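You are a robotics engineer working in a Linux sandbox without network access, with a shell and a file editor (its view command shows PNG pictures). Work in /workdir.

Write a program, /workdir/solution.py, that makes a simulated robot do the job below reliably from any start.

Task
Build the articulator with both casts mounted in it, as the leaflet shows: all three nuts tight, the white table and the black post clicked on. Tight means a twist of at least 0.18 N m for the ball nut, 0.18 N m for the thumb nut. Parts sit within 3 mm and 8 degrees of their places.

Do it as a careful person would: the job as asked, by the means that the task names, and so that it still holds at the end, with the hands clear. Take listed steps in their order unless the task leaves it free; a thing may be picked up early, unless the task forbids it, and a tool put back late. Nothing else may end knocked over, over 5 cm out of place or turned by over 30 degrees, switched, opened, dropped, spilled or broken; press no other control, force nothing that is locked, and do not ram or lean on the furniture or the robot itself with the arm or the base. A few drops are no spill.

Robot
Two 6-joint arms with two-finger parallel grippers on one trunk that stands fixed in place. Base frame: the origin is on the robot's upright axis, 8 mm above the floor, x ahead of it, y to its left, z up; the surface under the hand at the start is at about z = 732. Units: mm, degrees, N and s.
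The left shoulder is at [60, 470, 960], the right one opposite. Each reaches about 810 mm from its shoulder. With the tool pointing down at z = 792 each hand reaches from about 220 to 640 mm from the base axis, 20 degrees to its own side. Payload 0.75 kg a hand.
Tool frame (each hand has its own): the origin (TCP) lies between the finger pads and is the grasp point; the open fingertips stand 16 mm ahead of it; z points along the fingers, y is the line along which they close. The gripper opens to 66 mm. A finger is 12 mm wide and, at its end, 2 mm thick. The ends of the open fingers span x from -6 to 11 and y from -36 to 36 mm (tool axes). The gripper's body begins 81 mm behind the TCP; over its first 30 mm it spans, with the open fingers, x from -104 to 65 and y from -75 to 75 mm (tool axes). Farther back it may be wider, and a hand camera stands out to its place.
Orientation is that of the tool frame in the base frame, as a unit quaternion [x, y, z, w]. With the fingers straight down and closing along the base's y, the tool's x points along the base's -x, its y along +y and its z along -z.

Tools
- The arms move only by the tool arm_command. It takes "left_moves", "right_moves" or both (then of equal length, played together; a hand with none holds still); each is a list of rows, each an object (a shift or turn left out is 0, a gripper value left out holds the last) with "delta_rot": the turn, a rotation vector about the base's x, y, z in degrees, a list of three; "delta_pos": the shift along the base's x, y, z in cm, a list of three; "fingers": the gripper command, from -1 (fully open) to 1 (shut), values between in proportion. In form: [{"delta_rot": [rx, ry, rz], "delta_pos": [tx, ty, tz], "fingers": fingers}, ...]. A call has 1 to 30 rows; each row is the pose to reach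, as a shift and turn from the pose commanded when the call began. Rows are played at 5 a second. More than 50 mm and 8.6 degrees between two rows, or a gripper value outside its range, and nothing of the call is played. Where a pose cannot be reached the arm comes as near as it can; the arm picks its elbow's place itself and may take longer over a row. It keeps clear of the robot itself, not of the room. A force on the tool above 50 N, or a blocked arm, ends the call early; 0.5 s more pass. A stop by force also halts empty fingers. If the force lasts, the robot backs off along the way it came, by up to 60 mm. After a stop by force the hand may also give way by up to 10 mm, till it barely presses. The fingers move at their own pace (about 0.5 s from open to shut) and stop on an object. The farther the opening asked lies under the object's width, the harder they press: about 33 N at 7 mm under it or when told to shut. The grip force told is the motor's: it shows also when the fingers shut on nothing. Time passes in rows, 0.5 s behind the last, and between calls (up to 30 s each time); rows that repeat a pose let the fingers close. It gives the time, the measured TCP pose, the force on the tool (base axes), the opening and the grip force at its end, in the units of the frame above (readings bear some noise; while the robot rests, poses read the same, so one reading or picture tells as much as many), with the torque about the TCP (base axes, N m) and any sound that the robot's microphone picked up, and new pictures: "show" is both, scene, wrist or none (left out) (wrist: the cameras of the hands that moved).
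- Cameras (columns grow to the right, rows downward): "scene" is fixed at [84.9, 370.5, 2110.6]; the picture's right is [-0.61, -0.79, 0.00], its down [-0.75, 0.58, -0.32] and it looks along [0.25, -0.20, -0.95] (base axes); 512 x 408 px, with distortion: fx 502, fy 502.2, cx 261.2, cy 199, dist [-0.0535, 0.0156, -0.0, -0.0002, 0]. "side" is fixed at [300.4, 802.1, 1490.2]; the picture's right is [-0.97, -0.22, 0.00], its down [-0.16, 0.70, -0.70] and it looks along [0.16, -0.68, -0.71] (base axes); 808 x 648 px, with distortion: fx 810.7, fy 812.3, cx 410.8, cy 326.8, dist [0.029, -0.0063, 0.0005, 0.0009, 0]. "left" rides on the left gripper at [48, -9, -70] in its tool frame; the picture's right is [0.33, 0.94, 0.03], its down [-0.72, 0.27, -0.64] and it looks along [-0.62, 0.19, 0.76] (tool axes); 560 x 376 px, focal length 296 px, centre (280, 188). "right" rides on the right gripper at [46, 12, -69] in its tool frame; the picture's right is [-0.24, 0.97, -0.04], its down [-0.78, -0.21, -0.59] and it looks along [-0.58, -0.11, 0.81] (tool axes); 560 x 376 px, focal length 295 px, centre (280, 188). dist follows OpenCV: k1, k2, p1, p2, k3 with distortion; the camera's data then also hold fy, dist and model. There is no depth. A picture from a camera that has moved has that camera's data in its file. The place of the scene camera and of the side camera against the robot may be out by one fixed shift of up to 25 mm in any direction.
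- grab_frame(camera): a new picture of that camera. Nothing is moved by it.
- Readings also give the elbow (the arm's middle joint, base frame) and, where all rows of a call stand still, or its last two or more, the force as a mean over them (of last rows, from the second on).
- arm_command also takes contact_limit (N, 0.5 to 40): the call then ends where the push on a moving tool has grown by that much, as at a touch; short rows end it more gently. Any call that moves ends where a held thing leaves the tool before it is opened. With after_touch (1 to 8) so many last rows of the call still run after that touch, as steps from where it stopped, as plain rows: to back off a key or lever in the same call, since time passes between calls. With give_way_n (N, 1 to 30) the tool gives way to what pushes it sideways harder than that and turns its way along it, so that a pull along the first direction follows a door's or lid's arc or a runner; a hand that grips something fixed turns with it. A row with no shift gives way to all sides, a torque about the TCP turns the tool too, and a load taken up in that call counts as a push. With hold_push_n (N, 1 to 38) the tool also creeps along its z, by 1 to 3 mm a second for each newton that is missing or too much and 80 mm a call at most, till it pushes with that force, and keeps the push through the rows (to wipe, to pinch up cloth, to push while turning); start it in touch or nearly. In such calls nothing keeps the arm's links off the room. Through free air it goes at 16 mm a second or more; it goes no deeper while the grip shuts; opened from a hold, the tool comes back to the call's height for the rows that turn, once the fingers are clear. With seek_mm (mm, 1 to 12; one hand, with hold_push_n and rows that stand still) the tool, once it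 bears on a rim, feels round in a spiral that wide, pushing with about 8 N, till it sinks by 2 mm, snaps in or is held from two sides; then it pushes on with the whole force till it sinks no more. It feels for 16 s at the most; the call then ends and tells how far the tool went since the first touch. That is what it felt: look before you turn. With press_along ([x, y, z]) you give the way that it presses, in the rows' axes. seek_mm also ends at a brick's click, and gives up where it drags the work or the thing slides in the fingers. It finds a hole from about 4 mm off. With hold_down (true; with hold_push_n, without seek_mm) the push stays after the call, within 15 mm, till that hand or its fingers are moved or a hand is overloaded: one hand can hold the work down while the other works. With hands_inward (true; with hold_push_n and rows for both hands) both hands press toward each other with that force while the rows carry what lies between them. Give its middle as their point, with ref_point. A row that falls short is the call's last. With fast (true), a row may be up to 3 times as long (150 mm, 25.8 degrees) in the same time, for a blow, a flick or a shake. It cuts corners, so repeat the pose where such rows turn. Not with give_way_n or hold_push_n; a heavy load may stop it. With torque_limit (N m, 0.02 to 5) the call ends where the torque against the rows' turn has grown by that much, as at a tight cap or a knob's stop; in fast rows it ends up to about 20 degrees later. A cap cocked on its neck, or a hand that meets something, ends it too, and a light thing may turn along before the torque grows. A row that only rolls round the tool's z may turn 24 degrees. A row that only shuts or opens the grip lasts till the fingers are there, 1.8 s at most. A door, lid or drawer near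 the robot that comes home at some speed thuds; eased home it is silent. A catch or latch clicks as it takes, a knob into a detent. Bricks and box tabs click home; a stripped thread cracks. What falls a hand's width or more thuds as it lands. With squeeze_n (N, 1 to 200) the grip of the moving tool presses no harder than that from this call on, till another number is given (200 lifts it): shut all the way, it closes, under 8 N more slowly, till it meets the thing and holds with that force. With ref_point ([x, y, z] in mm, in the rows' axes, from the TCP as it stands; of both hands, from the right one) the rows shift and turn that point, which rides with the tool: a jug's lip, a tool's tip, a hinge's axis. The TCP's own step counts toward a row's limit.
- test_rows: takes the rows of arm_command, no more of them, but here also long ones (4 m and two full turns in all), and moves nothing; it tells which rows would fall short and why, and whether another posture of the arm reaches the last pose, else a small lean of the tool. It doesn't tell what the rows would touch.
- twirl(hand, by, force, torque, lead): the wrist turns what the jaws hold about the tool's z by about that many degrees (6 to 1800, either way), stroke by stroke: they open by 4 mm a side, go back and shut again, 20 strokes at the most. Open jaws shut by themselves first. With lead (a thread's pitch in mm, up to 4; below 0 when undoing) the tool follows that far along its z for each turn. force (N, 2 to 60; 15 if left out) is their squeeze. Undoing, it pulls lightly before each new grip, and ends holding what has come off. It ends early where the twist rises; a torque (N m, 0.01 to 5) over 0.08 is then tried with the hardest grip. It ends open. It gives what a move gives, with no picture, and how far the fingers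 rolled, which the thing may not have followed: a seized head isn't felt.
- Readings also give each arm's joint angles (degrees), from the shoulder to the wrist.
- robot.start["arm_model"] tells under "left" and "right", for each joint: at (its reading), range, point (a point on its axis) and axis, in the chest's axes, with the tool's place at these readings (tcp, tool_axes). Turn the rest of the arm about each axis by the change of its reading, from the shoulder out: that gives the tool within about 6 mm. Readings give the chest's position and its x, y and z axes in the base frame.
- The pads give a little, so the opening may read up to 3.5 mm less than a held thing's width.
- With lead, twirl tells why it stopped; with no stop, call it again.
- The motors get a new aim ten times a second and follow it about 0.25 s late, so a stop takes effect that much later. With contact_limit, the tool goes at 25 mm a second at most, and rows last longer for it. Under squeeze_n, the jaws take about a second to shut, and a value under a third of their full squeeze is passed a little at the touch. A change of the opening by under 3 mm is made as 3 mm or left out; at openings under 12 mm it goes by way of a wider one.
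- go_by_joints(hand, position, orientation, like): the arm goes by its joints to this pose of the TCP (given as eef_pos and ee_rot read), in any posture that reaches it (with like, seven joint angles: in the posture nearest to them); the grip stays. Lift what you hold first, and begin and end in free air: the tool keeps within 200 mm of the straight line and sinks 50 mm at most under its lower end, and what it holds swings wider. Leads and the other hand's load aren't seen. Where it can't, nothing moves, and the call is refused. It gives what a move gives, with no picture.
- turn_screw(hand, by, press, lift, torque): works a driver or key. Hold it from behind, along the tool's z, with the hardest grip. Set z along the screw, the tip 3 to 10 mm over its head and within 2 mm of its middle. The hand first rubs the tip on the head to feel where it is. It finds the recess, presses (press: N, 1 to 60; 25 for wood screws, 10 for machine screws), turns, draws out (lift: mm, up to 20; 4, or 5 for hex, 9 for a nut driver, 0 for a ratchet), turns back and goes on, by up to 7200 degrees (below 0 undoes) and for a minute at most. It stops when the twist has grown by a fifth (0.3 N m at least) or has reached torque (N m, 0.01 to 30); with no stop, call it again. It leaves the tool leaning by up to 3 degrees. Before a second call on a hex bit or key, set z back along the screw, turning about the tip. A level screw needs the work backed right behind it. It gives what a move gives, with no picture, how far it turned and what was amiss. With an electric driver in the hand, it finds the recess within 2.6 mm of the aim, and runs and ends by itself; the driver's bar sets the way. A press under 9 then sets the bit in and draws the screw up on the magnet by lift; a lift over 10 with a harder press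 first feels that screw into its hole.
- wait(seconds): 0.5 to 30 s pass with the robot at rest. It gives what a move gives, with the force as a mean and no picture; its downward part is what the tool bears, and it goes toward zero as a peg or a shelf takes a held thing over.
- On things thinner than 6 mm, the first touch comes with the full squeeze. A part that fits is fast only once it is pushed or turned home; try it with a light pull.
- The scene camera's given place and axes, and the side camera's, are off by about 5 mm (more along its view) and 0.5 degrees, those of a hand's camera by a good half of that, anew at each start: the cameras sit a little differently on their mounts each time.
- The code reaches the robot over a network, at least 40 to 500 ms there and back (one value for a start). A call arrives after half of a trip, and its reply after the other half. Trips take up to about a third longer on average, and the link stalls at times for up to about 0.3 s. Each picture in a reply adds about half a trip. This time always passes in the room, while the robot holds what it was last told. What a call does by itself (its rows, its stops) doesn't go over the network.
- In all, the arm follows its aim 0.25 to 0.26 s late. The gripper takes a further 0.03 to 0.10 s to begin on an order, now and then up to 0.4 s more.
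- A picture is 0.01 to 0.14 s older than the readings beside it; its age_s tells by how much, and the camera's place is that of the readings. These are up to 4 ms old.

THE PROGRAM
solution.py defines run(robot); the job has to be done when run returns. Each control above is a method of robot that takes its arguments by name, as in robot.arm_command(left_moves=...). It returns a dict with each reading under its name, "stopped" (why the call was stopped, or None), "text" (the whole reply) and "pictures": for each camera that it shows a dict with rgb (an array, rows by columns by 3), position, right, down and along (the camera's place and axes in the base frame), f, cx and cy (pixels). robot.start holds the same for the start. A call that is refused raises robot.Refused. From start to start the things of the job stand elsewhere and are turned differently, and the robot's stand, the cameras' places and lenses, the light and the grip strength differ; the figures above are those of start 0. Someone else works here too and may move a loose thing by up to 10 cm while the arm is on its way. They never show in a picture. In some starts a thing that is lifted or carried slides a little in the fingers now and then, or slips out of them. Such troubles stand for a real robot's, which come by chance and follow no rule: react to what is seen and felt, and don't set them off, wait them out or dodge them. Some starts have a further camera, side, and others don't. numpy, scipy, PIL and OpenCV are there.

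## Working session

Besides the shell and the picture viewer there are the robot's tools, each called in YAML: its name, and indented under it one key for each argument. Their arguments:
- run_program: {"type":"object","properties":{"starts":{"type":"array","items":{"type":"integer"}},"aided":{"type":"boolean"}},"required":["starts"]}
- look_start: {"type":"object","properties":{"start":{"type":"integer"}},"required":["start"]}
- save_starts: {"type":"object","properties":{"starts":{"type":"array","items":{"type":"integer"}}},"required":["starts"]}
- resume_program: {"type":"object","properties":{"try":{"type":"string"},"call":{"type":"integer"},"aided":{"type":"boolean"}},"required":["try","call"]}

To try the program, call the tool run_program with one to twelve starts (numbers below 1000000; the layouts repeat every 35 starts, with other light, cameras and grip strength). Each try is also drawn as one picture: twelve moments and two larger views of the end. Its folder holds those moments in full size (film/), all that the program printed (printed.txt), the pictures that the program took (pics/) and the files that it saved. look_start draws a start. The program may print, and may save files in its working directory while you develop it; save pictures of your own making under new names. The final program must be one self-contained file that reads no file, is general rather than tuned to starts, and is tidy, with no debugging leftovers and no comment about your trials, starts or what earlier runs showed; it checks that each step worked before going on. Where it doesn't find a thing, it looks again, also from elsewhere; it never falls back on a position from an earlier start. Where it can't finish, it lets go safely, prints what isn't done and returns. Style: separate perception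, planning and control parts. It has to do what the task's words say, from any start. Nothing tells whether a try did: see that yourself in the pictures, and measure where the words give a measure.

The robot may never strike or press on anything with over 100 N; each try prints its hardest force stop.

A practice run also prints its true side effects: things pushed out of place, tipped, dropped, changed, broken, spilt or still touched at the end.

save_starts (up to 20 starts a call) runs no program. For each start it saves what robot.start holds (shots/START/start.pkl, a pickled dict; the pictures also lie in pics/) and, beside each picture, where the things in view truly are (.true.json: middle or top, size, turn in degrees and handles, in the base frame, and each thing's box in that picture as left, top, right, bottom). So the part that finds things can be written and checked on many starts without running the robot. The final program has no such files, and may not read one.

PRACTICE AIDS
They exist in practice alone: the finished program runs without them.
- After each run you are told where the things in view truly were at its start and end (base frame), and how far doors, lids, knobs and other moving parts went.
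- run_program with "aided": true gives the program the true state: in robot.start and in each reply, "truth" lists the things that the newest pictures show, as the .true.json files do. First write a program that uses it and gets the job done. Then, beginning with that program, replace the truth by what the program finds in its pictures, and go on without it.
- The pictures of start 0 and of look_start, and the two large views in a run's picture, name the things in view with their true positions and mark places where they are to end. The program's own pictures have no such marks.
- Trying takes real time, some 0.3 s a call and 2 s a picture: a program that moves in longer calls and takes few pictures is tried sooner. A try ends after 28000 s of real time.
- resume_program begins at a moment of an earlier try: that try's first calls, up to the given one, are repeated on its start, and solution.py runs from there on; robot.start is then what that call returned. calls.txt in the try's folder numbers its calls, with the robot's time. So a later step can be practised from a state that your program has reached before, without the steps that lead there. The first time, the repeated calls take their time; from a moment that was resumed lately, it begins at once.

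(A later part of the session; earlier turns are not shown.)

```bash
cd /workdir; cat src/2_shapes.py src/3_fit.py
```

```text
# Each part's axes are those it has in the finished articulator: z up, x along the cross bar, the nose
# toward -y. Its origin lies under its middle. The kit's common size factor is measured at run time.

FOOT = 1.0  # a chamfered bottom edge shows this far above the underside


def frame_shape(rod=(53.4, 54.4, 3.6, 97.7), height=13.3, bar=(67.6, 15.1, 7.4), stem=(20.9, -73.2, 10.8), disc=29.9,
                peg=(18.4, 2.5, 17.0), stud=(-54.6, 2.7, 19.6)):
    pieces = [slab(bar[0], rod[1] - bar[1], rod[1] + bar[1], FOOT, height, bar[2], crease=0.1),
              slab(stem[0], stem[1], rod[1], FOOT, height, stem[2], crease=0.1),
              drum(disc, FOOT, height, count=48, crease=0.1),
              drum(stud[1], height, stud[2], 0, stud[0], count=10, outline=0.4)]
    for side in (-1, 1):
        pieces += [drum(rod[2], height, rod[3], side * rod[0], rod[1], count=12, outline=0.3),
                   drum(peg[1], height, peg[2], side * peg[0], count=10, outline=0.4)]
    return pieces


def column_shape(radius=9.6, rim=9.6, height=64.6, bore=4.0):
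    return [drum(radius, FOOT, height - 0.5, outline=0.3), Mark(ring(rim, height), 0.7), Mark(ring(bore, height), 3.0)]


def cross_bar_shape(half=64.9, width=10.8, height=9.4, corner=8.0, hole_x=53.2, hole=4.2):
    return [slab(half, -width, width, FOOT, height, corner, outline=0.3),
            Mark(oblong(half, -width, width, height, corner)),
            Mark(ring(hole, height, -hole_x), 1.5), Mark(ring(hole, height, hole_x), 1.5)]


def ball_nut_shape(radius=12.3, height=9.3, cone=(8.6, 5.7, 16.7), ball=(5.6, 19.6)):
    belts = [ring(ball[0] * np.cos(a), ball[1] + ball[0] * np.sin(a), count=14) for a in np.radians(range(-50, 81, 26))]
    return [drum(radius, FOOT, height, crease=0.3), Solid(*belts, outline=0.5),
            Solid(ring(cone[0], height), ring(cone[1], cone[2]), outline=0.2), Mark(ring(cone[0], height), 0.2)]


def key_shape(base, key):
    return Solid(oblong(key[0] + 1.5, -key[1] - 1.5, key[1] + 1.5, base),
                 oblong(key[0], -key[1], key[1], base + key[2]), outline=0.5, crease=0.2)


def black_plate_shape(radius=25.9, height=9.6, key=(8.7, 4.8, 5.7), hole_x=18.4, hole=2.8):
    return [drum(radius, FOOT, height, count=40, crease=0.4), key_shape(height, key),
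            Mark(ring(hole, height, -hole_x), 3.0), Mark(ring(hole, height, hole_x), 3.0)]


def red_plate_shape(radius=26.0, height=8.9, screw=(2.7, 27.1), peg=(17.8, 2.1, 14.4)):
    pieces = [drum(radius, FOOT, height, count=40, crease=0.4), drum(screw[0], height, screw[1], count=12, outline=0.6)]
    for y in (-peg[0], peg[0]):
        pieces += [drum(peg[1], height, peg[2], 0, y, 10, outline=2.0), Mark(ring(peg[1], height, 0, y, 10))]
    return pieces


def teeth_shape(arch, gum, crown, widths):
    line = mirrored(arch, 0)
    return [Solid(*[ring(width, z, x, y, 8) for x, y, _ in pair for width, z in zip(widths, (gum, crown))], outline=0.15)
            for pair in zip(line, line[1:])]


def yellow_cast_shape(edge=((29.7, 24.5), (32.8, 17.8), (30.8, 1.7), (21.4, -14.1), (6.8, -23.2)), foot=24.4,
                      body=(11.1, 22.3), arch=((24.3, 17.2), (21.9, 2.4), (13.7, -9.2), (4.4, -15.7)), top=35.2,
                      widths=(7.3, 3.4)):
    return [Solid(ring(foot, FOOT), mirrored(edge, body[0], 0.95), outline=0.4),
            Solid(mirrored(edge, body[0]), mirrored(edge, body[1]), crease=0.1), *teeth_shape(arch, body[1], top, widths)]


def blue_cast_shape(edge=((29.7, 23.7), (32.7, 17.3), (30.3, 1.31), (21.4, -13.9), (6.4, -23.2)), head=(24.0, 36.1),
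                    body=(12.6, 24.6), inset=0.98, key=(8.8, 5.1, 5.7),
                    arch=((25.3, 17.0), (22.0, 1.8), (14.6, -10.4), (5.1, -16.1)), widths=(5.6, 2.4)):
    return [Solid(ring(*head, count=32), mirrored(edge, body[1], inset)), key_shape(head[1], key),
            Mark(ring(*head, count=32), 0.3), Mark(mirrored(edge, body[1], inset), 0.5),
            Solid(mirrored(edge, body[0]), mirrored(edge, body[1]), outline=0.5), *teeth_shape(arch, body[0], FOOT, widths)]


def wax_shape(edge=((28.0, 23.6), (32.1, 18.3), (29.8, 1.9), (21.0, -13.3), (6.5, -22.4)), height=8.5, inset=0.93):
    return [Solid(mirrored(edge, 0.5), mirrored(edge, height), crease=0.1), Mark(mirrored(edge, height, inset), 0.1)]


def upper_arm_shape(bar=(66.8, 12.7, 12.4, 8.9), hinge=(53.3, 54.4, 8.8, 14.0), stem=(13.5, -65.6, 9.6, 8.8),
                    peg_y=17.4, hole=3.4, pin_y=-54.2, stud=(2.0, 20.1)):
    pieces = [slab(bar[0], hinge[1] - bar[1], hinge[1] + bar[1], FOOT, bar[2], bar[3], crease=0.2),
              slab(stem[0], stem[1], hinge[1], FOOT, stem[2], stem[3], crease=0.2),
              drum(stud[0], bar[2], stud[1], 0, hinge[1], 10, outline=0.4)]
    pieces += [Mark(ring(hinge[2], hinge[3], side * hinge[0], hinge[1])) for side in (-1, 1)]
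    return pieces + [Mark(ring(hole, stem[2], 0, y, 16), 0.7) for y in (-peg_y, 0, peg_y, pin_y)]


def table_shape(radius=14.5, height=12.3):
    return [drum(radius, FOOT, height, outline=0.4), Mark(ring(radius, height))]


def thumb_nut_shape(radius=12.2, collar=4.0, height=14.3, bore=3.0):
    return [drum(radius, collar, height, crease=0.6), drum(7.0, 0, collar, outline=0), Mark(ring(bore, height), 2.0)]


def post_shape(radius=6.4, shoulder=26.6, tip=4.2, height=29.6):
    return [Solid(ring(radius, 0), ring(radius, shoulder), ring(tip, height)), Mark(ring(3.0, 0), 0.5, -UP)]


def pin_shape(shaft=2.8, radius=7.1, neck=93.8, height=108.4):
    return [drum(shaft, 0, neck, count=12, outline=0.5), drum(radius, neck, height, outline=0.7),
            Mark(ring(radius, height))]


def block(half_x, half_y, bottom, top, x=0.0, y=0.0, **looks):
    return Solid(*[oblong(half_x, -half_y, half_y, z) + (x, y, 0) for z in (bottom, top)], **looks)


def stand_shape(plate=(40.4, 96.6, 8.4), holder=(19.3, -71.6, 10.6, 10.7, 42.9),
                pegs=((19.3, -13.2, 2.0, 14.5), (19.6, 33.1, 2.8, 23.5), (19.4, 73.7, 2.8, 23.5))):
    return [block(plate[0], plate[1], 0, plate[2], crease=0.1),
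            block(holder[2], holder[3], plate[2], holder[4], *holder[:2], outline=0.6, crease=0.2),
            *[drum(radius, plate[2], top, x, y, 8, outline=0.3) for x, y, radius, top in pegs]]


def rack_shape(plate=(51.0, 69.5, 5.5), rail=(4.2, 68.0, 15.8, 41.0)):
    return [block(plate[0], plate[1], 0, plate[2]),
            *[block(rail[0], rail[1], plate[2], rail[2], x * rail[3], outline=0.2, crease=0.1) for x in (-1, 0, 1)]]


def wax_rack_shape(plate=(23.0, 40.1, 6.3), rail=(4.2, 40.4, 15.0, 13.9)):
    return [block(plate[0], plate[1], 0, plate[2]),
            *[block(rail[0], rail[1], plate[2], rail[2], x * rail[3], outline=0.5, crease=0.2) for x in (-1, 1)]]


def finger_shape(side):
    """The finger on one side of y, with the tip of its pad at y = 0."""
    flip = np.array([1.0, side, 1.0])
    end = flip * [(x, y, 17.0) for x in (-1.8, 8.2) for y in (0.1, 1.7)]
    waist = flip * [(-13.2, 3.2, -16), (11.8, 3.2, -16), (-9.0, 16.0, -16), (14.9, 16.0, -16)]
    heel = flip * [(-23.6, 6, -45), (-15, 31, -45), (20, 6, -45), (20, 31, -45), *product((-26, 12), (8, 25), (-80,))]
    knuckle = flip * [(x, y, z) for x, z, _ in ring(12.7, 0, 12.1, -46.8, 12) for y in (6.6, 29.0)]
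    return [Solid(end, waist), Solid(waist, heel, outline=0), Solid(knuckle, outline=0)]


FINGERS = {side: Shape(finger_shape(side)) for side in (-1, 1)}
FINGERTIP = np.array([3.2, 0.0, 17.0])
FULL_OPENING = 66.0


@dataclass
class Kind:
    """What the parts of one sort have in common."""

    name: str
    shape: Shape
    period: float  # the turn about z after which it looks the same; 0 if it is round


FRAME = Kind("frame", Shape(frame_shape()), 360)
COLUMN = Kind("column", Shape(column_shape()), 0)
CROSS_BAR = Kind("cross bar", Shape(cross_bar_shape()), 180)
BALL_NUT = Kind("ball nut", Shape(ball_nut_shape()), 0)
BLACK_PLATE = Kind("black plate", Shape(black_plate_shape()), 180)
TABLE = Kind("pin table", Shape(table_shape()), 0)
YELLOW_CAST = Kind("yellow cast", Shape(yellow_cast_shape()), 360)
WAX = Kind("wax bite", Shape(wax_shape()), 360)
BLUE_CAST = Kind("blue cast", Shape(blue_cast_shape()), 360)
RED_PLATE = Kind("red plate", Shape(red_plate_shape()), 180)
ARM = Kind("upper arm", Shape(upper_arm_shape()), 360)
THUMB_NUT = Kind("thumb nut", Shape(thumb_nut_shape()), 0)
POST = Kind("prop post", Shape(post_shape()), 0)
PIN = Kind("incisal pin", Shape(pin_shape()), 0)
STAND = Kind("pin stand", Shape(stand_shape()), 360)
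RACK = Kind("rack", Shape(rack_shape()), 180)
WAX_RACK = Kind("wax rack", Shape(wax_rack_shape()), 180)


# ======================================================================================
# Perception
# ======================================================================================

class View:
    """One picture of a hand camera, prepared for finding edges."""

    def __init__(self, picture):
        self.image = cv2.GaussianBlur(np.asarray(picture["rgb"], np.float32), (0, 0), 0.6)
        self.focal = picture["f"]
        self.centre = np.array([picture["cx"], picture["cy"]]) - 0.5
        self.size = np.array(self.image.shape[1::-1])
        tones = np.log(cv2.GaussianBlur(self.image, (0, 0), 0.7) + 25)
        across, down = (cv2.Sobel(tones, -1, *order, scale=0.125) for order in ((1, 0), (0, 1)))
        xx, xy, yy = (cv2.transform(a * b, np.ones((1, 3))) for a, b in ((across, across), (across, down), (down, down)))
        self.grain = cv2.merge([xx - yy, 2 * xy]) / (xx + yy + 0.05 ** 2)[..., None]
        self.soft_grain = cv2.GaussianBlur(self.grain, (0, 0), 1.6)

    def project(self, points):
        return self.focal * points[..., :2] / np.maximum(points[..., 2:], 1.0) + self.centre

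    def contains(self, pixels, margin=3):
        return np.all((pixels > margin) & (pixels < self.size - 1 - margin), axis=-1)

    @staticmethod
    def read(layer, pixels):
        return cv2.remap(layer, pixels.astype(np.float32), None, cv2.INTER_LINEAR, borderMode=cv2.BORDER_REPLICATE)


def hidden(points, screens):
    """Which points (camera axes) lie behind one of the screens, each a shape, its place and a margin."""
    result = np.zeros(len(points), bool)
    for shape, place, margin in screens:
        back = np.linalg.inv(place)
        local = carry(back, points)
        for solid in shape.solids:
            result |= solid.hides(local, back[:3, 3], margin)
    return result


class Contour:
    """The edge samples of a shape that show in a view, and how they move when the shape does."""

    def __init__(self, view, shape, place, scale, screens=()):
        sized = place @ np.diag([scale, scale, scale, 1.0])
        weights = shape.weights_from(invert(place)[:3, 3] / scale)
        index = np.flatnonzero(weights)
        points = carry(sized, shape.points[index])
        bare = ~hidden(points, [(shape, sized, -0.05)])
        index, points = index[bare], points[bare]
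        worth = weights[index] * np.linalg.norm(shape.steps[index], axis=1)
        shown = (points[:, 2] > 20) & view.contains(view.project(points))
        shown[shown] = ~hidden(points[shown], screens)
        self.share = worth[shown].sum() / max(worth.sum(), 1e-9)
        self.view, self.index, self.kinds = view, index[shown], weights[index[shown]]
        self.points, self.steps = scale * shape.points[self.index], scale * shape.steps[self.index]
        self.move_to(place)

    def move_to(self, place):
        seen = carry(place, self.points)
        self.pixels = self.view.project(seen)
        lens = np.zeros((len(seen), 2, 3))
        lens[:, 0, 0] = lens[:, 1, 1] = 1
        lens[:, :, 2] = -seen[:, :2] / seen[:, 2:]
        by_shift = (self.view.focal / seen[:, 2])[:, None, None] * lens @ place[:3, :3]
        self.motion = np.concatenate([by_shift, np.cross(self.points[:, None], by_shift)], axis=2)
        steps = np.einsum("nij,nj->ni", by_shift, self.steps)
        self.weights = self.kinds * np.linalg.norm(steps, axis=1)
        self.tangents = unit(steps)
        self.normals = self.tangents[:, ::-1] * (1, -1)

    def search(self, covariance, random):
        """The likely twist that lays the contour best on the picture's edges, and its score."""
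        pick = np.searchsorted(np.cumsum(self.weights), (np.arange(110) + 0.5) / 110 * self.weights.sum())
        x, y = self.normals[pick].T
        wanted = (np.column_stack([x * x - y * y, 2 * x * y]).ravel() / len(pick)).astype(np.float32)
        root = np.linalg.cholesky(covariance + 1e-10 * np.eye(6))
        ways, reach, axes = np.linalg.svd(self.motion[pick].reshape(-1, 6) @ root, full_matrices=False)
        ways, reach = (ways * reach).T, reach / np.sqrt(len(pick))
        count = int(np.clip(3 * np.prod(np.maximum(1, 1.6 * reach)), 30, 5000))
        tries = random.uniform(-2.7, 2.7, (count, 6)) * np.minimum(1, reach)
        tries[0] = 0
        for layer, keep, step in ((self.view.soft_grain, 12, 1.2), (self.view.grain, 5, 0.6), (self.view.grain, 1, 0.0)):
            pixels = self.pixels[pick] + (tries @ ways).reshape(len(tries), -1, 2)
            scores = self.view.read(layer, pixels).reshape(len(tries), -1) @ wanted - 0.004 * np.sum(tries ** 2, axis=1)
            best = tries[np.argsort(-scores)[:keep]]
            jitter = random.normal(size=(40, len(best), 6)) * np.minimum(step / (reach + 1e-9), reach)
            tries = np.vstack([best, *(best + jitter)])
        return root @ axes.T @ best[0], scores.max()

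    def measure(self, window):
        """The distance from each sample to the nearest clear edge across it, and how clear that edge is."""
        offsets = np.arange(-5.0, 5.01, 0.5)
        line = self.pixels[:, None] + offsets[:, None] * self.normals[:, None]
        colours = sum(self.view.read(self.view.image, line + k * self.tangents[:, None]) for k in (-1, 0, 1)) / 3
        slopes = np.linalg.norm(colours[:, 3:] - colours[:, :-3], axis=2) / 1.5
        middle, offsets = slopes[:, 1:-1], offsets[1:-4] + 0.75
        contrast = middle / (colours.mean(axis=(1, 2))[:, None] + 25)
        peaks = (middle >= slopes[:, :-2]) & (middle > slopes[:, 2:])
        rows = np.arange(len(line))
        best = np.argmax(peaks * contrast / (contrast + 0.1) * np.exp(-0.5 * (offsets / window) ** 2), axis=1)
        before, top, after = slopes[rows, best], slopes[rows, best + 1], slopes[rows, best + 2]
        gaps = offsets[best] + 0.25 * np.clip((after - before) / np.maximum(2 * top - before - after, 1e-6), -1, 1)
        contrast = contrast[rows, best] * peaks[rows, best]
        return gaps, contrast ** 2 / (contrast ** 2 + 0.04 ** 2)


@dataclass
class Fit:
    """A shape's place in a camera's axes, as one picture shows it."""

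    place: np.ndarray
    information: np.ndarray
    pull: np.ndarray
    quality: float
    share: float


def fit_shape(view, shape, place, covariance, scale, screens, random):
    """Lays a shape's edges on the picture's, starting from a place that is known to within `covariance`."""
    contour = Contour(view, shape, place, scale, screens)
    if contour.weights.sum() < 15:
        return None
    twist = contour.search(covariance, random)[0]
    found = place @ from_twist(twist)
    if np.abs(contour.motion @ twist).max() > 3:
        contour = Contour(view, shape, found, scale, screens)
        if contour.weights.sum() < 15:
            return None
    prior = np.linalg.inv(covariance + 1e-10 * np.eye(6))
    for window in (2.0, 1.4, 1.0, 0.8):
        contour.move_to(found)
        gaps, clear = contour.measure(window + 0.4)
        agree = clear / (1 + (gaps / window) ** 2) ** 2
        slopes = np.einsum("ni,nij->nj", contour.normals, contour.motion)
        weighted = slopes.T * contour.weights * agree * 0.5
        information, pull = weighted @ slopes, weighted @ gaps
        twist = to_twist(invert(place) @ found)
        found = found @ from_twist(np.linalg.solve(information + prior, pull - prior @ twist))
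    return Fit(found, information, pull + information @ twist, np.average(agree, weights=contour.weights), contour.share)
```

```bash
cd /workdir; cat src/4_belief.py src/5_world.py
```

```text
class Belief:
    """A Kalman filter over the kit's size and a tree of frames: arms, cameras, bench and parts."""

    def __init__(self):
        self.scale = 1.0
        self.covariance = np.array([[0.025 ** 2]])
        self.links = []

    def enrol(self, link, deviations):
        first = len(self.covariance)
        self.covariance = block_diag(self.covariance, np.diag(np.square(deviations)))
        self.links.append(link)
        return slice(first, len(self.covariance))

    def loosen(self, link, deviations):
        self.covariance[link.span, link.span] += np.diag(np.square(deviations))

    def restart(self, link, parent, local, deviations):
        link.parent, link.local = parent, local
        self.covariance[link.span] = 0
        self.covariance[:, link.span] = 0
        self.loosen(link, deviations)

    def fade(self, link, memory, deviations):
        """Lets a small error that changes with the posture keep only a share of its value."""
        link.local = from_twist(memory * to_twist(link.local))
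        self.covariance[link.span] *= memory
        self.covariance[:, link.span] *= memory
        self.loosen(link, deviations * np.sqrt(1 - memory ** 2))

    def relation(self, base, link):
        """The place of one frame in another, and how its twist depends on the unknowns."""
        slopes = np.zeros((6, len(self.covariance)))
        place = link.place(slopes, 1)
        return invert(base.place(slopes, -1)) @ place, adjoint(invert(place)) @ slopes

    def appearance(self, camera, link):
        """Like relation, for a picture, in which a bigger part looks like a nearer one."""
        place, slopes = self.relation(camera, link)
        slopes[:3, 0] = -place[:3, 3] @ place[:3, :3]
        return place, slopes

    def doubt(self, slopes):
        return slopes @ self.covariance @ slopes.T

    def hand_over(self, link, parent):
        """From now on the frame moves with another parent."""
        link.local, slopes = self.relation(parent, link)
        link.parent = parent
        change = np.eye(len(self.covariance))
        change[link.span] = slopes
        self.covariance = change @ self.covariance @ change.T

    def correct(self, slopes, information, pull):
        """Takes in a measurement, given as its information matrix and that matrix times its residual."""
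        shared = self.covariance @ slopes.T
        gain = shared @ np.linalg.inv(np.eye(len(slopes)) + information @ slopes @ shared)
        self.covariance = self.covariance - gain @ information @ shared.T
        self.covariance = (self.covariance + self.covariance.T) / 2
        change = gain @ pull
        self.scale *= 1 + change[0]
        for link in self.links:
            link.nudge(change[link.span])

    def assume(self, base, link, twist, deviations):
        """Takes in that a frame lies a twist away from where it is believed to lie in another."""
        information = np.diag(1 / np.square(deviations))
        self.correct(self.relation(base, link)[1], information, information @ twist)


class Link:
    """A frame with an uncertain place in its parent's."""

    def __init__(self, belief, parent, local, deviations):
        self.parent, self.local = parent, local
        self.span = belief.enrol(self, deviations)

    def place(self, slopes=None, sign=1):
        """The place in the base frame. Adds to `slopes` how it moves with the unknowns."""
        place = self.local if self.parent is None else self.parent.place(slopes, sign) @ self.local
        if slopes is not None:
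            slopes[:, self.span] += sign * adjoint(place)
        return place

    def nudge(self, change):
        self.local = self.local @ from_twist(change)


class ArmLink:
    """A tool frame behind joints that read wrong by an offset, and by some play in the way they last turned."""

    OFFSET = (0.5, 0.5, 0.5, 1.8, 1.8, 2.0)
    PLAY = (0.05, 0.05, 0.05, 0.12, 0.12, 0.12)

    def __init__(self, belief, side):
        self.side = side
        self.stand = Link(belief, None, pose(None, SHOULDER[side]), spread(1.0, 0.15))
        self.joints, self.ways, self.errors = np.zeros(6), np.zeros(6), np.zeros(12)
        self.span = belief.enrol(self, self.OFFSET + self.PLAY)

    @property
    def misreading(self):
        return self.errors[:6] + self.errors[6:] * self.ways

    def place(self, slopes=None, sign=1):
        stand = self.stand.place(slopes, sign) @ pose(None, -SHOULDER[self.side])
        place, points, axes = chain(self.side, self.joints + self.misreading)
        if slopes is not None:
            screws = np.radians(np.hstack([np.cross(points, axes), axes]).T)
            slopes[:, self.span] += sign * np.hstack([screws, screws * self.ways])
        return stand @ place

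    def nudge(self, change):
        self.errors = self.errors + change


def tool_reading(reply, side):
    return pose(Rotation.from_quat(reply[f"{side}_ee_rot"]).as_matrix(), reply[f"{side}_eef_pos"])


def joint_reading(reply, side):
    """The joint angles, which are told to a tenth of a degree only, refined by the tool's told position."""
    joints = np.delete(np.array(reply[f"{side}_joint angles"], float), 2)
    if side == "left":
        joints *= (-1, 1, 1, -1, 1, -1)
    tool, points, axes = chain(side, joints)
    slopes = np.radians(np.cross(axes, tool[:3, 3] - points).T)
    return joints + slopes.T @ np.linalg.solve(slopes @ slopes.T + 10 * np.eye(3), reply[f"{side}_eef_pos"] - tool[:3, 3])


def camera_reading(picture):
    left, _, right = np.linalg.svd(np.array([picture["right"], picture["down"], picture["along"]], float).T)
    return pose(left @ right, picture["position"])


class Part(Link):
    """A thing of the job, with its believed place."""

    def __init__(self, belief, kind, parent, local, deviations):
        super().__init__(belief, parent, local, deviations)
        self.kind, self.shape = kind, kind.shape


@dataclass
class Shot:
    """A hand camera's picture with the posture it was taken in."""

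    side: str
    view: View
    joints: np.ndarray
    ways: np.ndarray
    opening: float


class Hand:
    """Where one gripper and its camera truly are."""

    SLOP = spread(0.3, 0.07)

    def __init__(self, belief, side, start):
        self.belief, self.side = belief, side
        self.arm = ArmLink(belief, side)
        self.tool = Link(belief, self.arm, np.eye(4), self.SLOP)
        mount = invert(tool_reading(start, side)) @ camera_reading(start["pictures"][side])
        self.camera = Link(belief, self.tool, mount, spread((2.5, 2.5, 4.0), 0.3))
        self.opening = FULL_OPENING

    def take_posture(self, joints, ways, opening):
        moved = np.abs((joints - self.arm.joints) / (20, 20, 30, 40, 40, 120)).sum()
        if moved:
            self.belief.fade(self.tool, 0.95 * np.exp(-moved), self.SLOP)
        self.arm.joints, self.arm.ways, self.opening = joints, ways, opening

    def joints_for(self, tool):
        """The joint readings at which the tool truly has this pose, or None."""
        stand = self.arm.stand.place() @ pose(None, -SHOULDER[self.side])
        joints = inverse(self.side, invert(stand) @ tool @ invert(self.tool.local))
        return None if joints is None else joints - self.arm.misreading

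    def finger_screens(self):
        return [(shape, invert(self.camera.local) @ shift(y=side * self.opening / 2), 0.7)
                for side, shape in FINGERS.items()]


class World:
    """What is known of the bench, the parts and the hands."""

    def __init__(self, start):
        self.belief = Belief()
        self.random = np.random.default_rng(0)
        self.hands = {side: Hand(self.belief, side, start) for side in SHOULDER}
        self.bench = Link(self.belief, None, shift(z=738.0), spread((0, 0, 9.0), 0))
        self.parts = []

    @property
    def scale(self):
        return self.belief.scale

    @property
    def bench_height(self):
        return self.bench.local[2, 3]

    def sized(self, place):
        return place @ np.diag([self.scale] * 3 + [1.0])

    def recall(self, shot):
        """Puts the hand that took a shot back into that posture, and returns it."""
        hand = self.hands[shot.side]
        hand.take_posture(shot.joints, shot.ways, shot.opening)
        return hand

    def absorb(self, camera, link, fit, centre, radius):
        """Corrects the belief by a fit, allowing for edges that show a little off their true place."""
        place, slopes = self.belief.appearance(camera, link)
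        if not isinstance(link, Part):
            slopes[:, 0] = 0
        ray = centre - invert(place)[:3, 3]
        blur = 0.0009 * np.linalg.norm(ray)
        floor = block_diag(blur ** 2 * (np.eye(3) + np.outer(ray, ray) / radius ** 2), (1.5 * blur / radius) ** 2 * np.eye(3))
        about = adjoint(pose(None, centre))
        damping = np.linalg.inv(np.eye(6) + fit.information @ about @ floor @ about.T)
        self.belief.correct(slopes, damping @ fit.information, damping @ fit.pull)

    def see_fingers(self, shot):
        """Finds the camera's seat on the hand from the fingers in its picture."""
        hand = self.recall(shot)
        both = Shape([Solid(solid.corners + (0, side * shot.opening / 2, 0), outline=solid.outline)
                      for side, shape in FINGERS.items() for solid in shape.solids])
        place, slopes = self.belief.relation(hand.camera, hand.tool)
        fit = fit_shape(shot.view, both, place, self.belief.doubt(slopes), 1.0, [], self.random)
        if fit and fit.quality > 0.55:
            self.absorb(hand.camera, hand.tool, fit, np.zeros(3), shot.opening / 2)
        return fit

    def screens(self, hand, part):
        back = invert(hand.camera.place())
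        middle = carry(back @ part.place(), part.shape.centre)
        screens = hand.finger_screens()
        for other in self.parts:
            place = back @ self.sized(other.place())
            aside = np.linalg.norm(np.cross(carry(place, other.shape.centre), unit(middle)))
            if other is not part and aside < other.shape.radius + part.shape.radius:
                screens.append((other.shape, place, -0.3))
        return screens

    def match(self, shot, part, slack=spread(0.3, 0.3)):
        """Fits a part to a shot near its believed place, without changing the belief."""
        hand = self.recall(shot)
        place, slopes = self.belief.appearance(hand.camera, part)
        middle = carry(place, part.shape.centre)
        if middle[2] < 30 or not shot.view.contains(shot.view.project(middle), -part.shape.radius * 250 / middle[2]):
            return None
        covariance = self.belief.doubt(slopes) + np.diag(slack ** 2)
        return fit_shape(shot.view, part.shape, place, covariance, self.scale, self.screens(hand, part), self.random)

    def see(self, shot, part, least_share=0.3):
        """Corrects the belief by what a shot shows of a part. Returns the fit if the part was there."""
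        fit = self.match(shot, part)
        if fit is None or fit.share < least_share or fit.quality < 0.42:
            return None
        corners = self.scale * part.shape.corners
        self.absorb(self.hands[shot.side].camera, part, fit, self.scale * part.shape.centre, np.ptp(corners[:, 0]) / 2)
        return fit
```

```bash
cd /workdir; cat src/7_plan.py src/8_control.py; cat dev/exp.py
```

```text
# ======================================================================================
# Planning
# ======================================================================================

JOINT_RANGE = np.array([[-110, -45, 30, -110, 20, -168], [110, 66, 168, 110, 121, 168]])


def usable(joints):
    """Whether a posture keeps off the joints' stops, the stretched elbow and the straight wrist."""
    return joints is not None and bool(np.all((JOINT_RANGE[0] < joints) & (joints < JOINT_RANGE[1])))


def viewing_pose(hand, target, distance, yaw, lean):
    """The tool pose from which the camera sees a target just above the fingertips."""
    mount, rotation = hand.camera.local, pointing_down(yaw, lean)
    sight = unit(np.array([14.0, 0.0, 17.0]) - mount[:3, 3])
    return pose(rotation, target - rotation @ (mount[:3, 3] + distance * sight))


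# ======================================================================================
# Control
# ======================================================================================

class Trouble(Exception):
    """A step did not come off as it should."""


class Arm:
    """Drives one arm. Its joints are soft and stick, so each aim leads its joint by a learnt angle."""

    LINK_WEIGHTS = (7.8, 7.4, 8.3)  # N: upper arm, forearm, hand
    SAG = np.array([0.0, 0.145, 0.105, 0.65, 0.35, 0.0])  # degrees for each N m of the arm's own weight
    SOFTNESS = np.array([0.6, 0.6, 0.4, 2.7, 1.3, 3.0])  # degrees for each N m of a load
    STICTION = np.array([0.15, 0.6, 0.18, 0.14, 0.18, 0.19])  # degrees
    LIFT = np.array([0.0, -0.2, 0.0, 0.0, 0.0, 0.0])  # degrees: the shoulder rubs harder on its way up
    NEGLIGIBLE = np.array([0.012, 0.03, 0.02, 0.04, 0.04, 0.12])  # degrees

    def __init__(self, robot, hand):
        self.robot, self.hand, self.side = robot, hand, hand.side
        self.joints = joint_reading(robot.start, self.side)
        self.ways = np.zeros(6)
        self.learnt = {way: np.zeros(6) for way in (-1, 1)}
        self.aim = self.joints + self.lead(self.joints, self.ways)
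        self.take_reply(robot.start)

    @property
    def tool(self):
        self.hand.take_posture(self.joints, self.ways, self.opening)
        return self.hand.tool.place()

    def take_reply(self, reply):
        joints = joint_reading(reply, self.side)
        self.ways = np.where(np.abs(joints - self.joints) > 0.2, np.sign(joints - self.joints), self.ways)
        self.reply, self.joints, self.opening = reply, joints, reply[f"{self.side}_gripper_width"]
        self.hand.take_posture(self.joints, self.ways, self.opening)

    def weight_torques(self, joints):
        tool, points, axes = chain(self.side, joints)
        centres = (points[1] + points[2]) / 2, (points[2] + points[3]) / 2, carry(tool, np.array([-5.0, 0, -105.0]))
        torques = np.zeros(6)
        for weight, centre, count in zip(self.LINK_WEIGHTS, centres, (2, 3, 6)):
            torques[:count] -= weight * np.cross(axes, centre - points)[:count, 2] / 1000
        return torques

    def lead(self, joints, ways):
        """How far the aim has to lie from the joints to turn them these ways, or to leave them at rest."""
        weight = self.weight_torques(joints)
        learnt = ((1 + ways) * self.learnt[1] + (1 - ways) * self.learnt[-1]) / 2
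        return ways * (self.STICTION + 0.06 * np.abs(weight)) - self.SAG * weight + self.LIFT + learnt

    def thrust(self, joints, force, point):
        """The lead with which the joints push a point that rides with the tool straight down."""
        tool, points, axes = chain(self.side, joints)
        levers = -np.cross(axes, carry(tool, point) - points)[:, 2] / 1000
        return self.lead(joints, np.array([0, 1, 1, 0, 0, 0]) * min(1.0, force / 5)) + 0.48 * self.SOFTNESS * force * levers

    def strain(self):
        """How far friction and contact hold each joint from its aim, by the motors' torques."""
        _, points, axes = chain(self.side, self.joints)
        force = self.reply.get(f"{self.side}_mean force", self.reply[f"{self.side}_ft_force"])
        inner = np.cross(axes[:3], points[3] - points[:3]) @ force / 1000
        return self.SOFTNESS * np.concatenate([inner, axes[3:] @ self.reply[f"{self.side}_torque"]])

    def reckon_aim(self):
        """Works out the aim after a call in which the robot changed it by itself."""
        self.aim = self.joints - self.SAG * self.weight_torques(self.joints) - self.strain()
        self.learnt = {way: np.zeros(6) for way in (-1, 1)}

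    def rows_between(self, first, last, speed):
        step = to_twist(invert(forward(self.side, first)) @ forward(self.side, last))
        turn = max(np.degrees(np.linalg.norm(step[3:])), abs(last[5] - first[5]))
        count = int(max(np.linalg.norm(step[:3]) / 49, turn / 8.5) / speed) + 1
        if count == 1:
            return [last]
        aims = np.linspace(first, last, count + 1 + count // 8)
        return [row for pair in zip(aims, aims[1:]) for row in self.rows_between(*pair, speed)]

    def play(self, aims, opening=None, **options):
        """Sends the aims, with as many rows between them as the robot's limits ask for."""
        speed = 2.5 if options.get("fast") else 1
        rows = [row for pair in zip([self.aim, *aims], aims) for row in self.rows_between(*pair, speed)]
        grip = {} if opening is None else {"fingers": float(np.clip(1 - 2 * opening / FULL_OPENING, -1, 1))}
        show = options.pop("show", "none")
        while rows:
            batch, rows = rows[:30], rows[30:]
            origin = forward(self.side, self.aim)
            moves = [dict(delta_pos=((tool[:3, 3] - origin[:3, 3]) / 10).tolist(),
                          delta_rot=np.degrees(to_twist(pose(tool[:3, :3] @ origin[:3, :3].T))[3:]).tolist(), **grip)
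                     for tool in (forward(self.side, aim) for aim in batch)]
            reply = self.robot.arm_command(**{f"{self.side}_moves": moves}, show="none" if rows else show, **options)
            self.take_reply(reply)
            if reply["stopped"]:
                self.reckon_aim()
                return False
            self.aim = batch[-1]
        return True

    def follow(self, path, free=True, rest=2, **options):
        """Takes the joints along a path. In free air, it learns the lead from where they end."""
        start, aims = self.joints, []
        for before, joints in zip([start, *path], path):
            ways = np.sign(joints - before) * (np.abs(joints - before) > self.NEGLIGIBLE)
            aims.append(joints + self.lead(joints, ways))
        if not self.play(aims + aims[-1:] * rest, **options):
            raise Trouble(f"the {self.side} arm was stopped: {self.reply['stopped']}")
        if free and rest:
            for way, learnt in self.learnt.items():
                learnt += np.where(ways == way, 0.25, 0.08 * np.abs(ways)) * (path[-1] - self.joints)
                np.clip(learnt, -1.0, 1.0, out=learnt)

    def joints_for(self, tool):
        joints = self.hand.joints_for(tool)
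        if joints is None:
            raise Trouble(f"the {self.side} arm cannot reach that far")
        return joints

    def line(self, goal, step):
        start = self.tool
        twist = to_twist(invert(start) @ goal)
        count = int(max(np.linalg.norm(twist[:3]) / step, np.degrees(np.linalg.norm(twist[3:])) / 7.5)) + 1
        return [self.joints_for(start @ from_twist(twist * k / count)) for k in range(1, count + 1)]

    def move(self, goal, step=20.0, **options):
        """Takes the tool along a straight line."""
        self.follow(self.line(goal, step), **options)

    def miss(self, goal, point):
        """How far a point that rides with the tool is from where it should be."""
        return carry(self.tool, point) - carry(goal, point)

    def settle(self, goal, point, tolerance, tries=6):
        """Brings a point that rides with the tool right over its place."""
        for _ in range(tries):
            miss = self.miss(goal, point)
            if np.linalg.norm(miss[:2]) < tolerance and abs(miss[2]) < 0.5 + 2 * tolerance:
                break
            self.move(goal)

    def shot(self):
        """A picture from where the arm rests."""
        if self.side not in (self.reply.get("pictures") or {}):
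            self.play([self.aim], show="wrist")
        return Shot(self.side, View(self.reply["pictures"][self.side]), self.joints, self.ways, self.opening)

from sol import *
import pickle
from PIL import Image
np.set_printoptions(precision=1,suppress=True,linewidth=250)
KIND={'articulator frame':FRAME,'upper arm':ARM,'cross bar':CROSS_BAR,'black mounting plate':BLACK_PLATE,'red mounting plate':RED_PLATE,'wax bite':WAX,'yellow mounted cast':YELLOW_CAST,'blue mounted cast':BLUE_CAST,'pin table':TABLE,'thumb nut':THUMB_NUT,'ball nut':BALL_NUT,'column':COLUMN,'prop post':POST,'incisal pin':PIN}
DEG=np.array([1,1,1,57.3,57.3,57.3])
def log(*a): print(*a,file=open('log.txt','a'))
class X:
    def __init__(s,robot,truth):
        s.W=W=World(robot.start); s.A={h:Arm(robot,W.hands[h]) for h in W.hands}; s.n=0; s.P={}
        z=np.median([t['centre'][2]-t['size'][2]/2 for t in truth if 'plate' in t['name'] or 'cast' in t['name']]); W.belief.restart(W.bench,None,shift(z=z),spread((0,0,1),0))
        for t in truth:
            k=KIND[t['name']]; R=rot_z(t['yaw']); sd=spread((1,1,.02),(.02,.02,1)); c=k.shape.centre.copy(); c[2]=t['size'][2]/2
            if k is POST: R=R@rot_y(90); sd=spread((.3,1,1),(3,.5,.01))
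            p=np.array(t['centre'])-R@c-(0,0,z)
            if p[2]<2: p[2]=0
            elif k is not POST: sd=spread(1,1)
            q=Part(W.belief,k,W.bench,pose(R,p),sd); W.parts.append(q); s.P.setdefault(k.name,[]).append(q)
        for A in s.A.values(): log('fing',W.see_fingers(A.shot()).quality)
    def dump(s,name='state.pkl'):
        r=s.A['left'].robot
        for A in s.A.values(): A.robot=None
        pickle.dump(s,open(name,'wb')); s.attach(r); log('DUMP',name,max(A.reply['time_s'] for A in s.A.values()))
    def attach(s,r):
        for A in s.A.values(): A.robot=r
        return s
    def look(s,A,parts,tag=None):
        W=s.W; sh=A.shot(); out=''
        for p in parts:
            b=p.place(); f=W.see(sh,p); out+=f' {p.kind.name}:'+(f'q{f.quality:.2f} s{f.share:.2f} d{to_twist(invert(b)@p.place())*DEG}' if f else 'none')
        if tag:
            log(' look',s.n,tag,out); im=cv2.resize((255*(A.reply['pictures'][A.side]['rgb']/255.)**.7).astype(np.uint8),None,fx=2,fy=2,interpolation=cv2.INTER_CUBIC)
            for p in parts:
                c=Contour(sh.view,p.shape,W.belief.relation(A.hand.camera,p)[0],W.scale,W.screens(A.hand,p))
                for u in np.round(c.pixels*2+.5).astype(int): im[u[1]:u[1]+2,u[0]:u[0]+2]=(255,0,255)
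            Image.fromarray(im).save(f'o{s.n:03d}_{tag}.png'); s.n+=1
        return sh
    def true(s,A,p):
        c=carry(s.W.sized(p.place()),p.shape.centre); T=[t for t in A.reply.get('truth',[]) if KIND.get(t['name']) and KIND[t['name']].name==p.kind.name]
        if T: t=min(T,key=lambda t:np.linalg.norm(t['centre']-c)); log('  true',p.kind.name,t['centre'],t['yaw'],t.get('tilt',0),'believed',c,round(heading(p.place()[:2,0]),1),round(angle_between(p.place()[:3,2],UP),1))
    def go(s,A,G,**kw):
        q=A.joints_for(G); n=int(max(np.linalg.norm(G[:3,3]-A.tool[:3,3])/40,np.linalg.norm(to_twist(invert(G)@A.tool)[3:])*57.3/7.5))+1
        A.follow(list(np.linspace(A.joints,q,n+1)[1:]),**kw)
    def over(s,A,G,z=900,**kw):
        T=A.tool
        if T[2,3]<z: A.move(shift(z=z-T[2,3])@T,30,rest=0)
        s.go(A,shift(z=max(z-G[2,3],10))@G,rest=0,opening=kw.pop('opening',None)); A.move(G,25,**kw)
    def survey(s,A,L):
        for x,y,yaw,lean in L:
            c=[(abs(dy)/3+abs(dl),i,G) for i,(dy,dl) in enumerate(product(range(-60,61,15),range(-25,26,5))) for G in [viewing_pose(A.hand,np.array([x,y,735]),290,yaw+dy,lean+dl)] if usable(A.hand.joints_for(G)) and G[2,3]>890]
            if not c: log('skip',x,y,yaw); continue
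            s.go(A,min(c)[2],show='wrist',rest=3); s.look(A,sorted(s.W.parts,key=lambda p:-np.ptp(p.shape.corners[:,0])))
        log('cal',A.side,A.hand.arm.errors[:6],round(s.W.scale,4),s.W.bench_height)
    def st(s,A,G,pt): return f"miss {A.miss(G,pt)} rot {to_twist(invert(G)@A.tool)[3:]*57.3} F {np.array(A.reply[A.side+'_ft_force'])} w {A.opening} g {A.reply[A.side+'_grip_force']} {A.reply.get('sound','')}"
    def grasp(s,p,at,yaw,lean,tip=(3.2,0,17)):
        R=pointing_down(yaw,lean); return pose(R,carry(s.W.sized(p.place()),np.array(at,float))-R@tip)
    def pick(s,A,p,at,yaw,lean,op,tip=(3.2,0,17),**kw):
        g=lambda:s.grasp(p,at,yaw if not p.kind.period else yaw+heading(p.place()[:2,0]),lean,tip)
        s.over(A,shift(z=50)@g(),opening=op,show='wrist',rest=3); s.look(A,[p],'hover')
        A.move(shift(z=15)@g(),12,show='wrist'); s.look(A,[p],'near'); A.move(g(),5); A.settle(g(),FINGERTIP,1.,2); log(' at',s.st(A,g(),FINGERTIP))
        A.play([A.aim]*2,opening=0,show='wrist',**kw); log(' shut',s.st(A,g(),FINGERTIP))
        s.W.belief.hand_over(p,A.hand.tool); s.W.belief.loosen(p,spread((1,1,.2),(.7,.7,2))); s.look(A,[p],'shut'); s.true(A,p)
        A.move(shift(z=50)@A.tool,12,show='wrist'); s.W.belief.loosen(p,spread(.5,1)); s.look(A,[p],'lift'); s.true(A,p)
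    def place(s,A,p,seat,enter,yaw=None,refs=(),z=930,stages=None):
        F=s.P['frame'][0]; pt=lambda:p.local[:3,3]
        def g(h):
            S=F.place()@pose(seat[:3,:3],seat[:3,3]*s.W.scale+(0,0,h))
            if yaw is not None: S=S@pose(rot_z(yaw+90-heading((S@invert(p.local))[:2,1])))
            return S@invert(p.local)
        s.over(A,g(enter+30),z,show='wrist',rest=3); s.W.belief.loosen(p,spread(.5,1)); s.look(A,[F,*refs,p],'above')
        A.move(g(enter+4),10,show='wrist'); s.look(A,[F,*refs,p],'close'); s.true(A,p); A.settle(g(enter+3),pt(),.6,4); log(' set',s.st(A,g(enter+3),pt()))
        for h in stages or sorted({max(enter-7,-3),-3},reverse=True):
            A.move(g(h),3 if h>enter-8 else 8,free=False,show='wrist'); log(' down',h,s.st(A,g(0),pt())); s.true(A,p)
            if A.miss(g(h),pt())[2]>4.5: break
        s.look(A,[],'down'); return g
    def release(s,A,p,op):
        A.play([A.joints+A.lead(A.joints,np.zeros(6))]*2); A.play([A.aim]*2,opening=op); s.W.belief.hand_over(p,s.P['frame'][0]); s.W.belief.loosen(p,spread(1.5,2)); s.W.belief.loosen(s.P['frame'][0],spread((1,1,0),(0,0,1)))
        A.move(shift(z=50)@A.tool,12,show='wrist'); s.look(A,[s.P['frame'][0],p],'after'); s.true(A,p); log(' in frame',p.local[:3,3]/s.W.scale)
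def truth(i):
    import common; return common.truth(i)
def extra(r): return r['text'].split('chest axes')[-1].split('\n',1)[-1].replace('\n',' | ')[:300] if r['text'].split('chest axes')[-1].strip().count('\n') else ''
def safe(f):
    def g(robot):
        try: f(robot)
        except Exception:
            import traceback; log(traceback.format_exc()[-900:]); print('CRASH')
    return g
```

```bash
cd /workdir; ls; ls dev; ls runs shots | head -80; cat dev/off.py dev/common.py dev/mock.py dev/show.py lg; cat solution.py
```

```text
build.sh
dev
lg
pics
runs
shots
solution.py
src
start0
view
__pycache__
arm0.py
ba.npy
ba.py
cal.py
cal2.py
cmdfit.py
col.pkl
col.py
common.py
crops.py
ctl.py
e_screw.py
exp.py
fing.pkl
fing.py
fing2.py
fix.py
fric.py
fric2.py
fric3.py
kin.py
log.txt
maps.py
mfit.py
mock.py
off.py
ov.pkl
ov.py
reach.py
rect.py
sfm.py
show.py
sol.py
t1.py
t2.py
t3.py
w0.pkl
w1.pkl
w20.pkl
runs:
003_start15
004_start0
005_start0
006_start0
006_start1
006_start20
007_start1
008_start21
009_start21
010_start0
011_start0
012_start0
013_start0
014_start0
015_start0
016_start0
016_start1
017_start0
017_start1
017_start2
017_start3
018_start0
018_start1
018_start3
019_start0
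020_start0
021_start0
022_start0
023_start0

shots:
0
1
10
11
12
13
14
15
16
17
18
19
2
20
21
22
23
24
25
26
27
28
29
3
30
31
32
33
34
4
5
6
7
8
9
# offline worlds from logged surveys
from exp import *
import common
from common import grid,save
class Fake:
    def __init__(s,st): s.start=st
def offline(i,step=1):
    fn=f'/workdir/dev/w{i}.pkl'
    L=pickle.load(open(f'/workdir/runs/006_start{i}/log.pkl','rb')); shots=[]
    for h in ('left','right'):
        last=joint_reading(common.start(i),h)
        for k,r in enumerate(L[h]):
            q=r['q']; w=np.sign(q-last)*(abs(q-last)>.2); last=q
            if 'pic' in r and k%step==0: shots.append(Shot(h,View(r['pic']),q,w,66.))
    import os
    if os.path.exists(fn): return pickle.load(open(fn,'rb')),shots
    x=X(Fake(common.start(i)),common.truth(i))
    for sh in shots:
        for p in sorted(x.W.parts,key=lambda p:-np.ptp(p.shape.corners[:,0])): x.W.see(sh,p)
    x.attach(None); pickle.dump(x,open(fn,'wb')); return x,shots
def ortho(W,sh,box,z,res):
    C=invert(W.recall(sh).camera.place()); xs,ys=np.meshgrid(np.arange(box[1],box[0],-res),np.arange(box[3],box[2],-res),indexing='ij')
    P=carry(C,np.stack([xs,ys,xs*0+z],-1)); u=sh.view.project(P); return sh.view.read(sh.view.image,u),sh.view.contains(u)&(P[...,2]>0)
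import pickle, json, numpy as np, cv2, glob, os
from PIL import Image
def start(i): return pickle.load(open(f'/workdir/shots/{i}/start.pkl','rb'))
def truth(i):
    out={}
    for f in sorted(glob.glob(f'/workdir/shots/{i}/pics/*.true.json')):
        for t in json.load(open(f))['things']:
            out[(t['name'],tuple(t['centre']))]=t
    return list(out.values())
def grid(ims,cols,scale=1.0,labels=None):
    ims=[cv2.resize(np.ascontiguousarray(i),None,fx=scale,fy=scale,interpolation=cv2.INTER_CUBIC if scale>1 else cv2.INTER_AREA) for i in ims]
    h=max(i.shape[0] for i in ims); w=max(i.shape[1] for i in ims)
    rows=(len(ims)+cols-1)//cols
    G=np.zeros((rows*h,cols*w,3),np.uint8)
    for k,i in enumerate(ims):
        if labels: cv2.putText(i,str(labels[k]),(4,16),cv2.FONT_HERSHEY_SIMPLEX,0.5,(255,255,0),1)
        G[k//cols*h:k//cols*h+i.shape[0],k%cols*w:k%cols*w+i.shape[1]]=i
    return G
def save(im,name): Image.fromarray(im).save('/workdir/view/'+name)
def pic(run,name):
    d=glob.glob(f'/workdir/runs/{run:03d}_*')[0] if isinstance(run,int) else run
    p=json.load(open(f'{d}/pics/{name}.json'))
    for k in('position','right','down','along'): p[k]=np.array(p[k])
    p['rgb']=np.array(Image.open(f'{d}/pics/{name}.png').convert('RGB')); p['name']=name
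    return p
def names(run,pat='*'):
    d=glob.glob(f'/workdir/runs/{run:03d}_*')[0] if isinstance(run,int) else run
    return sorted((os.path.basename(f)[:-4] for f in glob.glob(f'{d}/pics/{pat}.png')),key=lambda n:int(n.split('_')[0]))
np.set_printoptions(precision=2,suppress=True,linewidth=200)
# kinematic stand-in for crash checks
import sys,os,runpy,copy
from common import start
from sol import *
import sol
class Mock:
    class Refused(Exception): pass
    def __init__(s,i):
        s.start=start(i); s.q={h:joint_reading(s.start,h) for h in SHOULDER}; s.C={h:shift(z=9)@forward(h,s.q[h]) for h in SHOULDER}; s.w={h:66. for h in SHOULDER}; s.n=s.rows=0; s.warn=set()
    def reply(s,hs=()):
        o=dict(s.start); o['stopped']=None; o['pictures']={h:dict(s.start['pictures'][h],rgb=s.start['pictures'][h]['rgb']*0) for h in hs}; s.n+=1
        for h in SHOULDER:
            q=inverse(h,shift(z=-9)@s.C[h]); assert q is not None; T=forward(h,q)
            if (q[1]>69 or q[2]<18 or q[4]>125 or abs(q[5])>174 or abs(q[3])>120 or q[4]<12) and s.n//8 not in s.warn: s.warn.add(s.n//8); print('LIMIT',s.n,h,q.round())
            o[h+'_eef_pos']=T[:3,3]; o[h+'_ee_rot']=Rotation.from_matrix(T[:3,:3]).as_quat(); o[h+'_gripper_width']=s.w[h]
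            o[h+'_joint angles']=np.insert(q*((-1,1,1,-1,1,-1) if h=='left' else 1),2,0)
        return o
    def arm_command(s,show='none',**kw):
        hs=[h for h in SHOULDER if h+'_moves' in kw]
        for h in hs:
            M=[dict()]+kw[h+'_moves']; k=3 if kw.get('fast') else 1; assert len(M)<=31
            for a,b in zip(M,M[1:]):
                Rr=[Rotation.from_rotvec(r.get('delta_rot',[0,0,0]),degrees=True) for r in (a,b)]
                assert np.degrees((Rr[0].inv()*Rr[1]).magnitude())<8.6*k and np.linalg.norm(np.subtract(a.get('delta_pos',0),b.get('delta_pos',0)))<5*k
            r=kw[h+'_moves'][-1]; C=s.C[h]; s.rows+=len(kw[h+'_moves'])
            s.C[h]=pose(Rotation.from_rotvec(r.get('delta_rot',[0,0,0]),degrees=True).as_matrix()@C[:3,:3],C[:3,3]+10*np.array(r.get('delta_pos',[0,0,0])))
            if 'fingers' in r: s.w[h]=max(33*(1-r['fingers']),15)
        return s.reply(hs if show!='none' else ())
    def twirl(s,**kw): return s.reply()
    def wait(s,**kw): return s.reply()
if __name__=='__main__':
    os.makedirs('/tmp/mock',exist_ok=True); os.chdir('/tmp/mock'); os.system('rm -f /tmp/mock/*'); m=Mock(int(sys.argv[1]))
    import exp
    at=exp.X.attach
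    def attach(x,r):
        for h,A in x.A.items(): m.C[h]=forward(h,A.aim)
        return at(x,r)
    exp.X.attach=attach
    runpy.run_path('/workdir/solution.py')['run'](m); print('ok',m.n,m.rows)
from common import *
import sys
d=sorted(glob.glob('/workdir/runs/*'))[-1] if sys.argv[1]=='-' else glob.glob(f'/workdir/runs/{sys.argv[1]}*')[0]
fs=[glob.glob(f'{d}/o{int(n):03d}*')[0] for n in sys.argv[2:]]
save(grid([np.array(Image.open(f))[:560,200:920] for f in fs],3,.7,[os.path.basename(f) for f in fs]),'a.png')
cat $(ls -d /workdir/runs/* | tail -1)/log.txt | sed 's/\.0,/,/g; s/  */ /g' | cut -c1-${1:-220}
import sys; sys.path.insert(0,'/workdir/dev')
from exp import *
@safe
def run(robot):
    x=pickle.load(open('/workdir/runs/022_start0/t6.pkl','rb')).attach(robot); A=x.A['left']; B=x.A['right']; W=x.W
    n=x.P['ball nut'][0]; F=x.P['frame'][0]; tip=np.array([2.2,0,17.]); np.set_printoptions(precision=2)
    def rep(tag):
        r=A.reply; T={t['name']:t for t in r.get('truth',[]) if t['centre'][2]>770} if r.get('pictures') else {}
        log(tag,'tip',carry(A.tool,tip),'F',np.round(r['left_ft_force']),'T',r['left_torque'][2],'roll',round(A.joints[5]),'lag',round(A.aim[5]-A.joints[5],1),'w',A.opening,r['stopped'] or '',*[(*T[k]['centre'],T[k]['yaw'],T[k].get('tilt')) for k in ('ball nut','articulator frame') if k in T],extra(r),'B',r['right_eef_pos'],r['right_ft_force'])
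    def neutral(a): return a.joints-a.SAG*a.weight_torques(a.joints)
    def spun(q,ang):
        T,P,_=chain('left',q); ax=unit(carry(T,tip)-P[3]); return inverse('left',shift(*P[3])@from_twist(np.r_[0,0,0,np.radians(ang)*ax])@shift(*-P[3])@T)
    A.play([A.aim]*2,opening=36)
    c=n.place()[:3,3].copy(); c[2]=W.bench_height+91.3+2.5; R=pointing_down(-37+150,.6); G=pose(R,c-R@tip)
    A.move(shift(z=8)@G); A.move(G,4); A.settle(G,tip,.7,3); A.play([A.aim]*2,opening=0,show='wrist'); rep('shut')
    q=A.joints; A.play([(lambda p:p+A.thrust(p,0,tip))(spun(q,a)) for a in range(8,300,8)],torque_limit=.12,show='wrist'); B.take_reply(A.reply)
    for a in (A,B): log('reck',-a.strain()); a.aim=neutral(a)
    rep('stop')
    B.play([B.joints+B.thrust(B.joints,20,FINGERTIP)]*3); log(B.reply['right_ft_force'])
    q=A.joints
    for k in range(1,9):
        p=spun(q,6*k); A.play([p+A.thrust(p,0,tip)]*2,show='wrist'); rep('step')
        if A.reply['left_torque'][2]>.36: break
    A.play([neutral(A)]*2); A.play([A.aim]*2,opening=40,show='wrist'); rep('open'); A.move(shift(z=60)@A.tool,12)
    B.play([neutral(B)]*2); B.move(shift(z=30)@B.tool,10); x.dump('f.pkl')
    for a in (A,B):
        E=[]
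        for k in range(10):
            a.move(shift(*np.random.default_rng(k).uniform(-8,8,2),5 if k%2 else -4)@a.tool,free=False)
            T=forward(a.side,a.aim); U=forward(a.side,neutral(a)-a.strain()); E.append(np.r_[U[:3,3]-T[:3,3],to_twist(invert(T)@U)[3:]*57.3])
        log(a.side,np.mean(E,0),np.std(E,0))
    x.dump('g.pkl')
```

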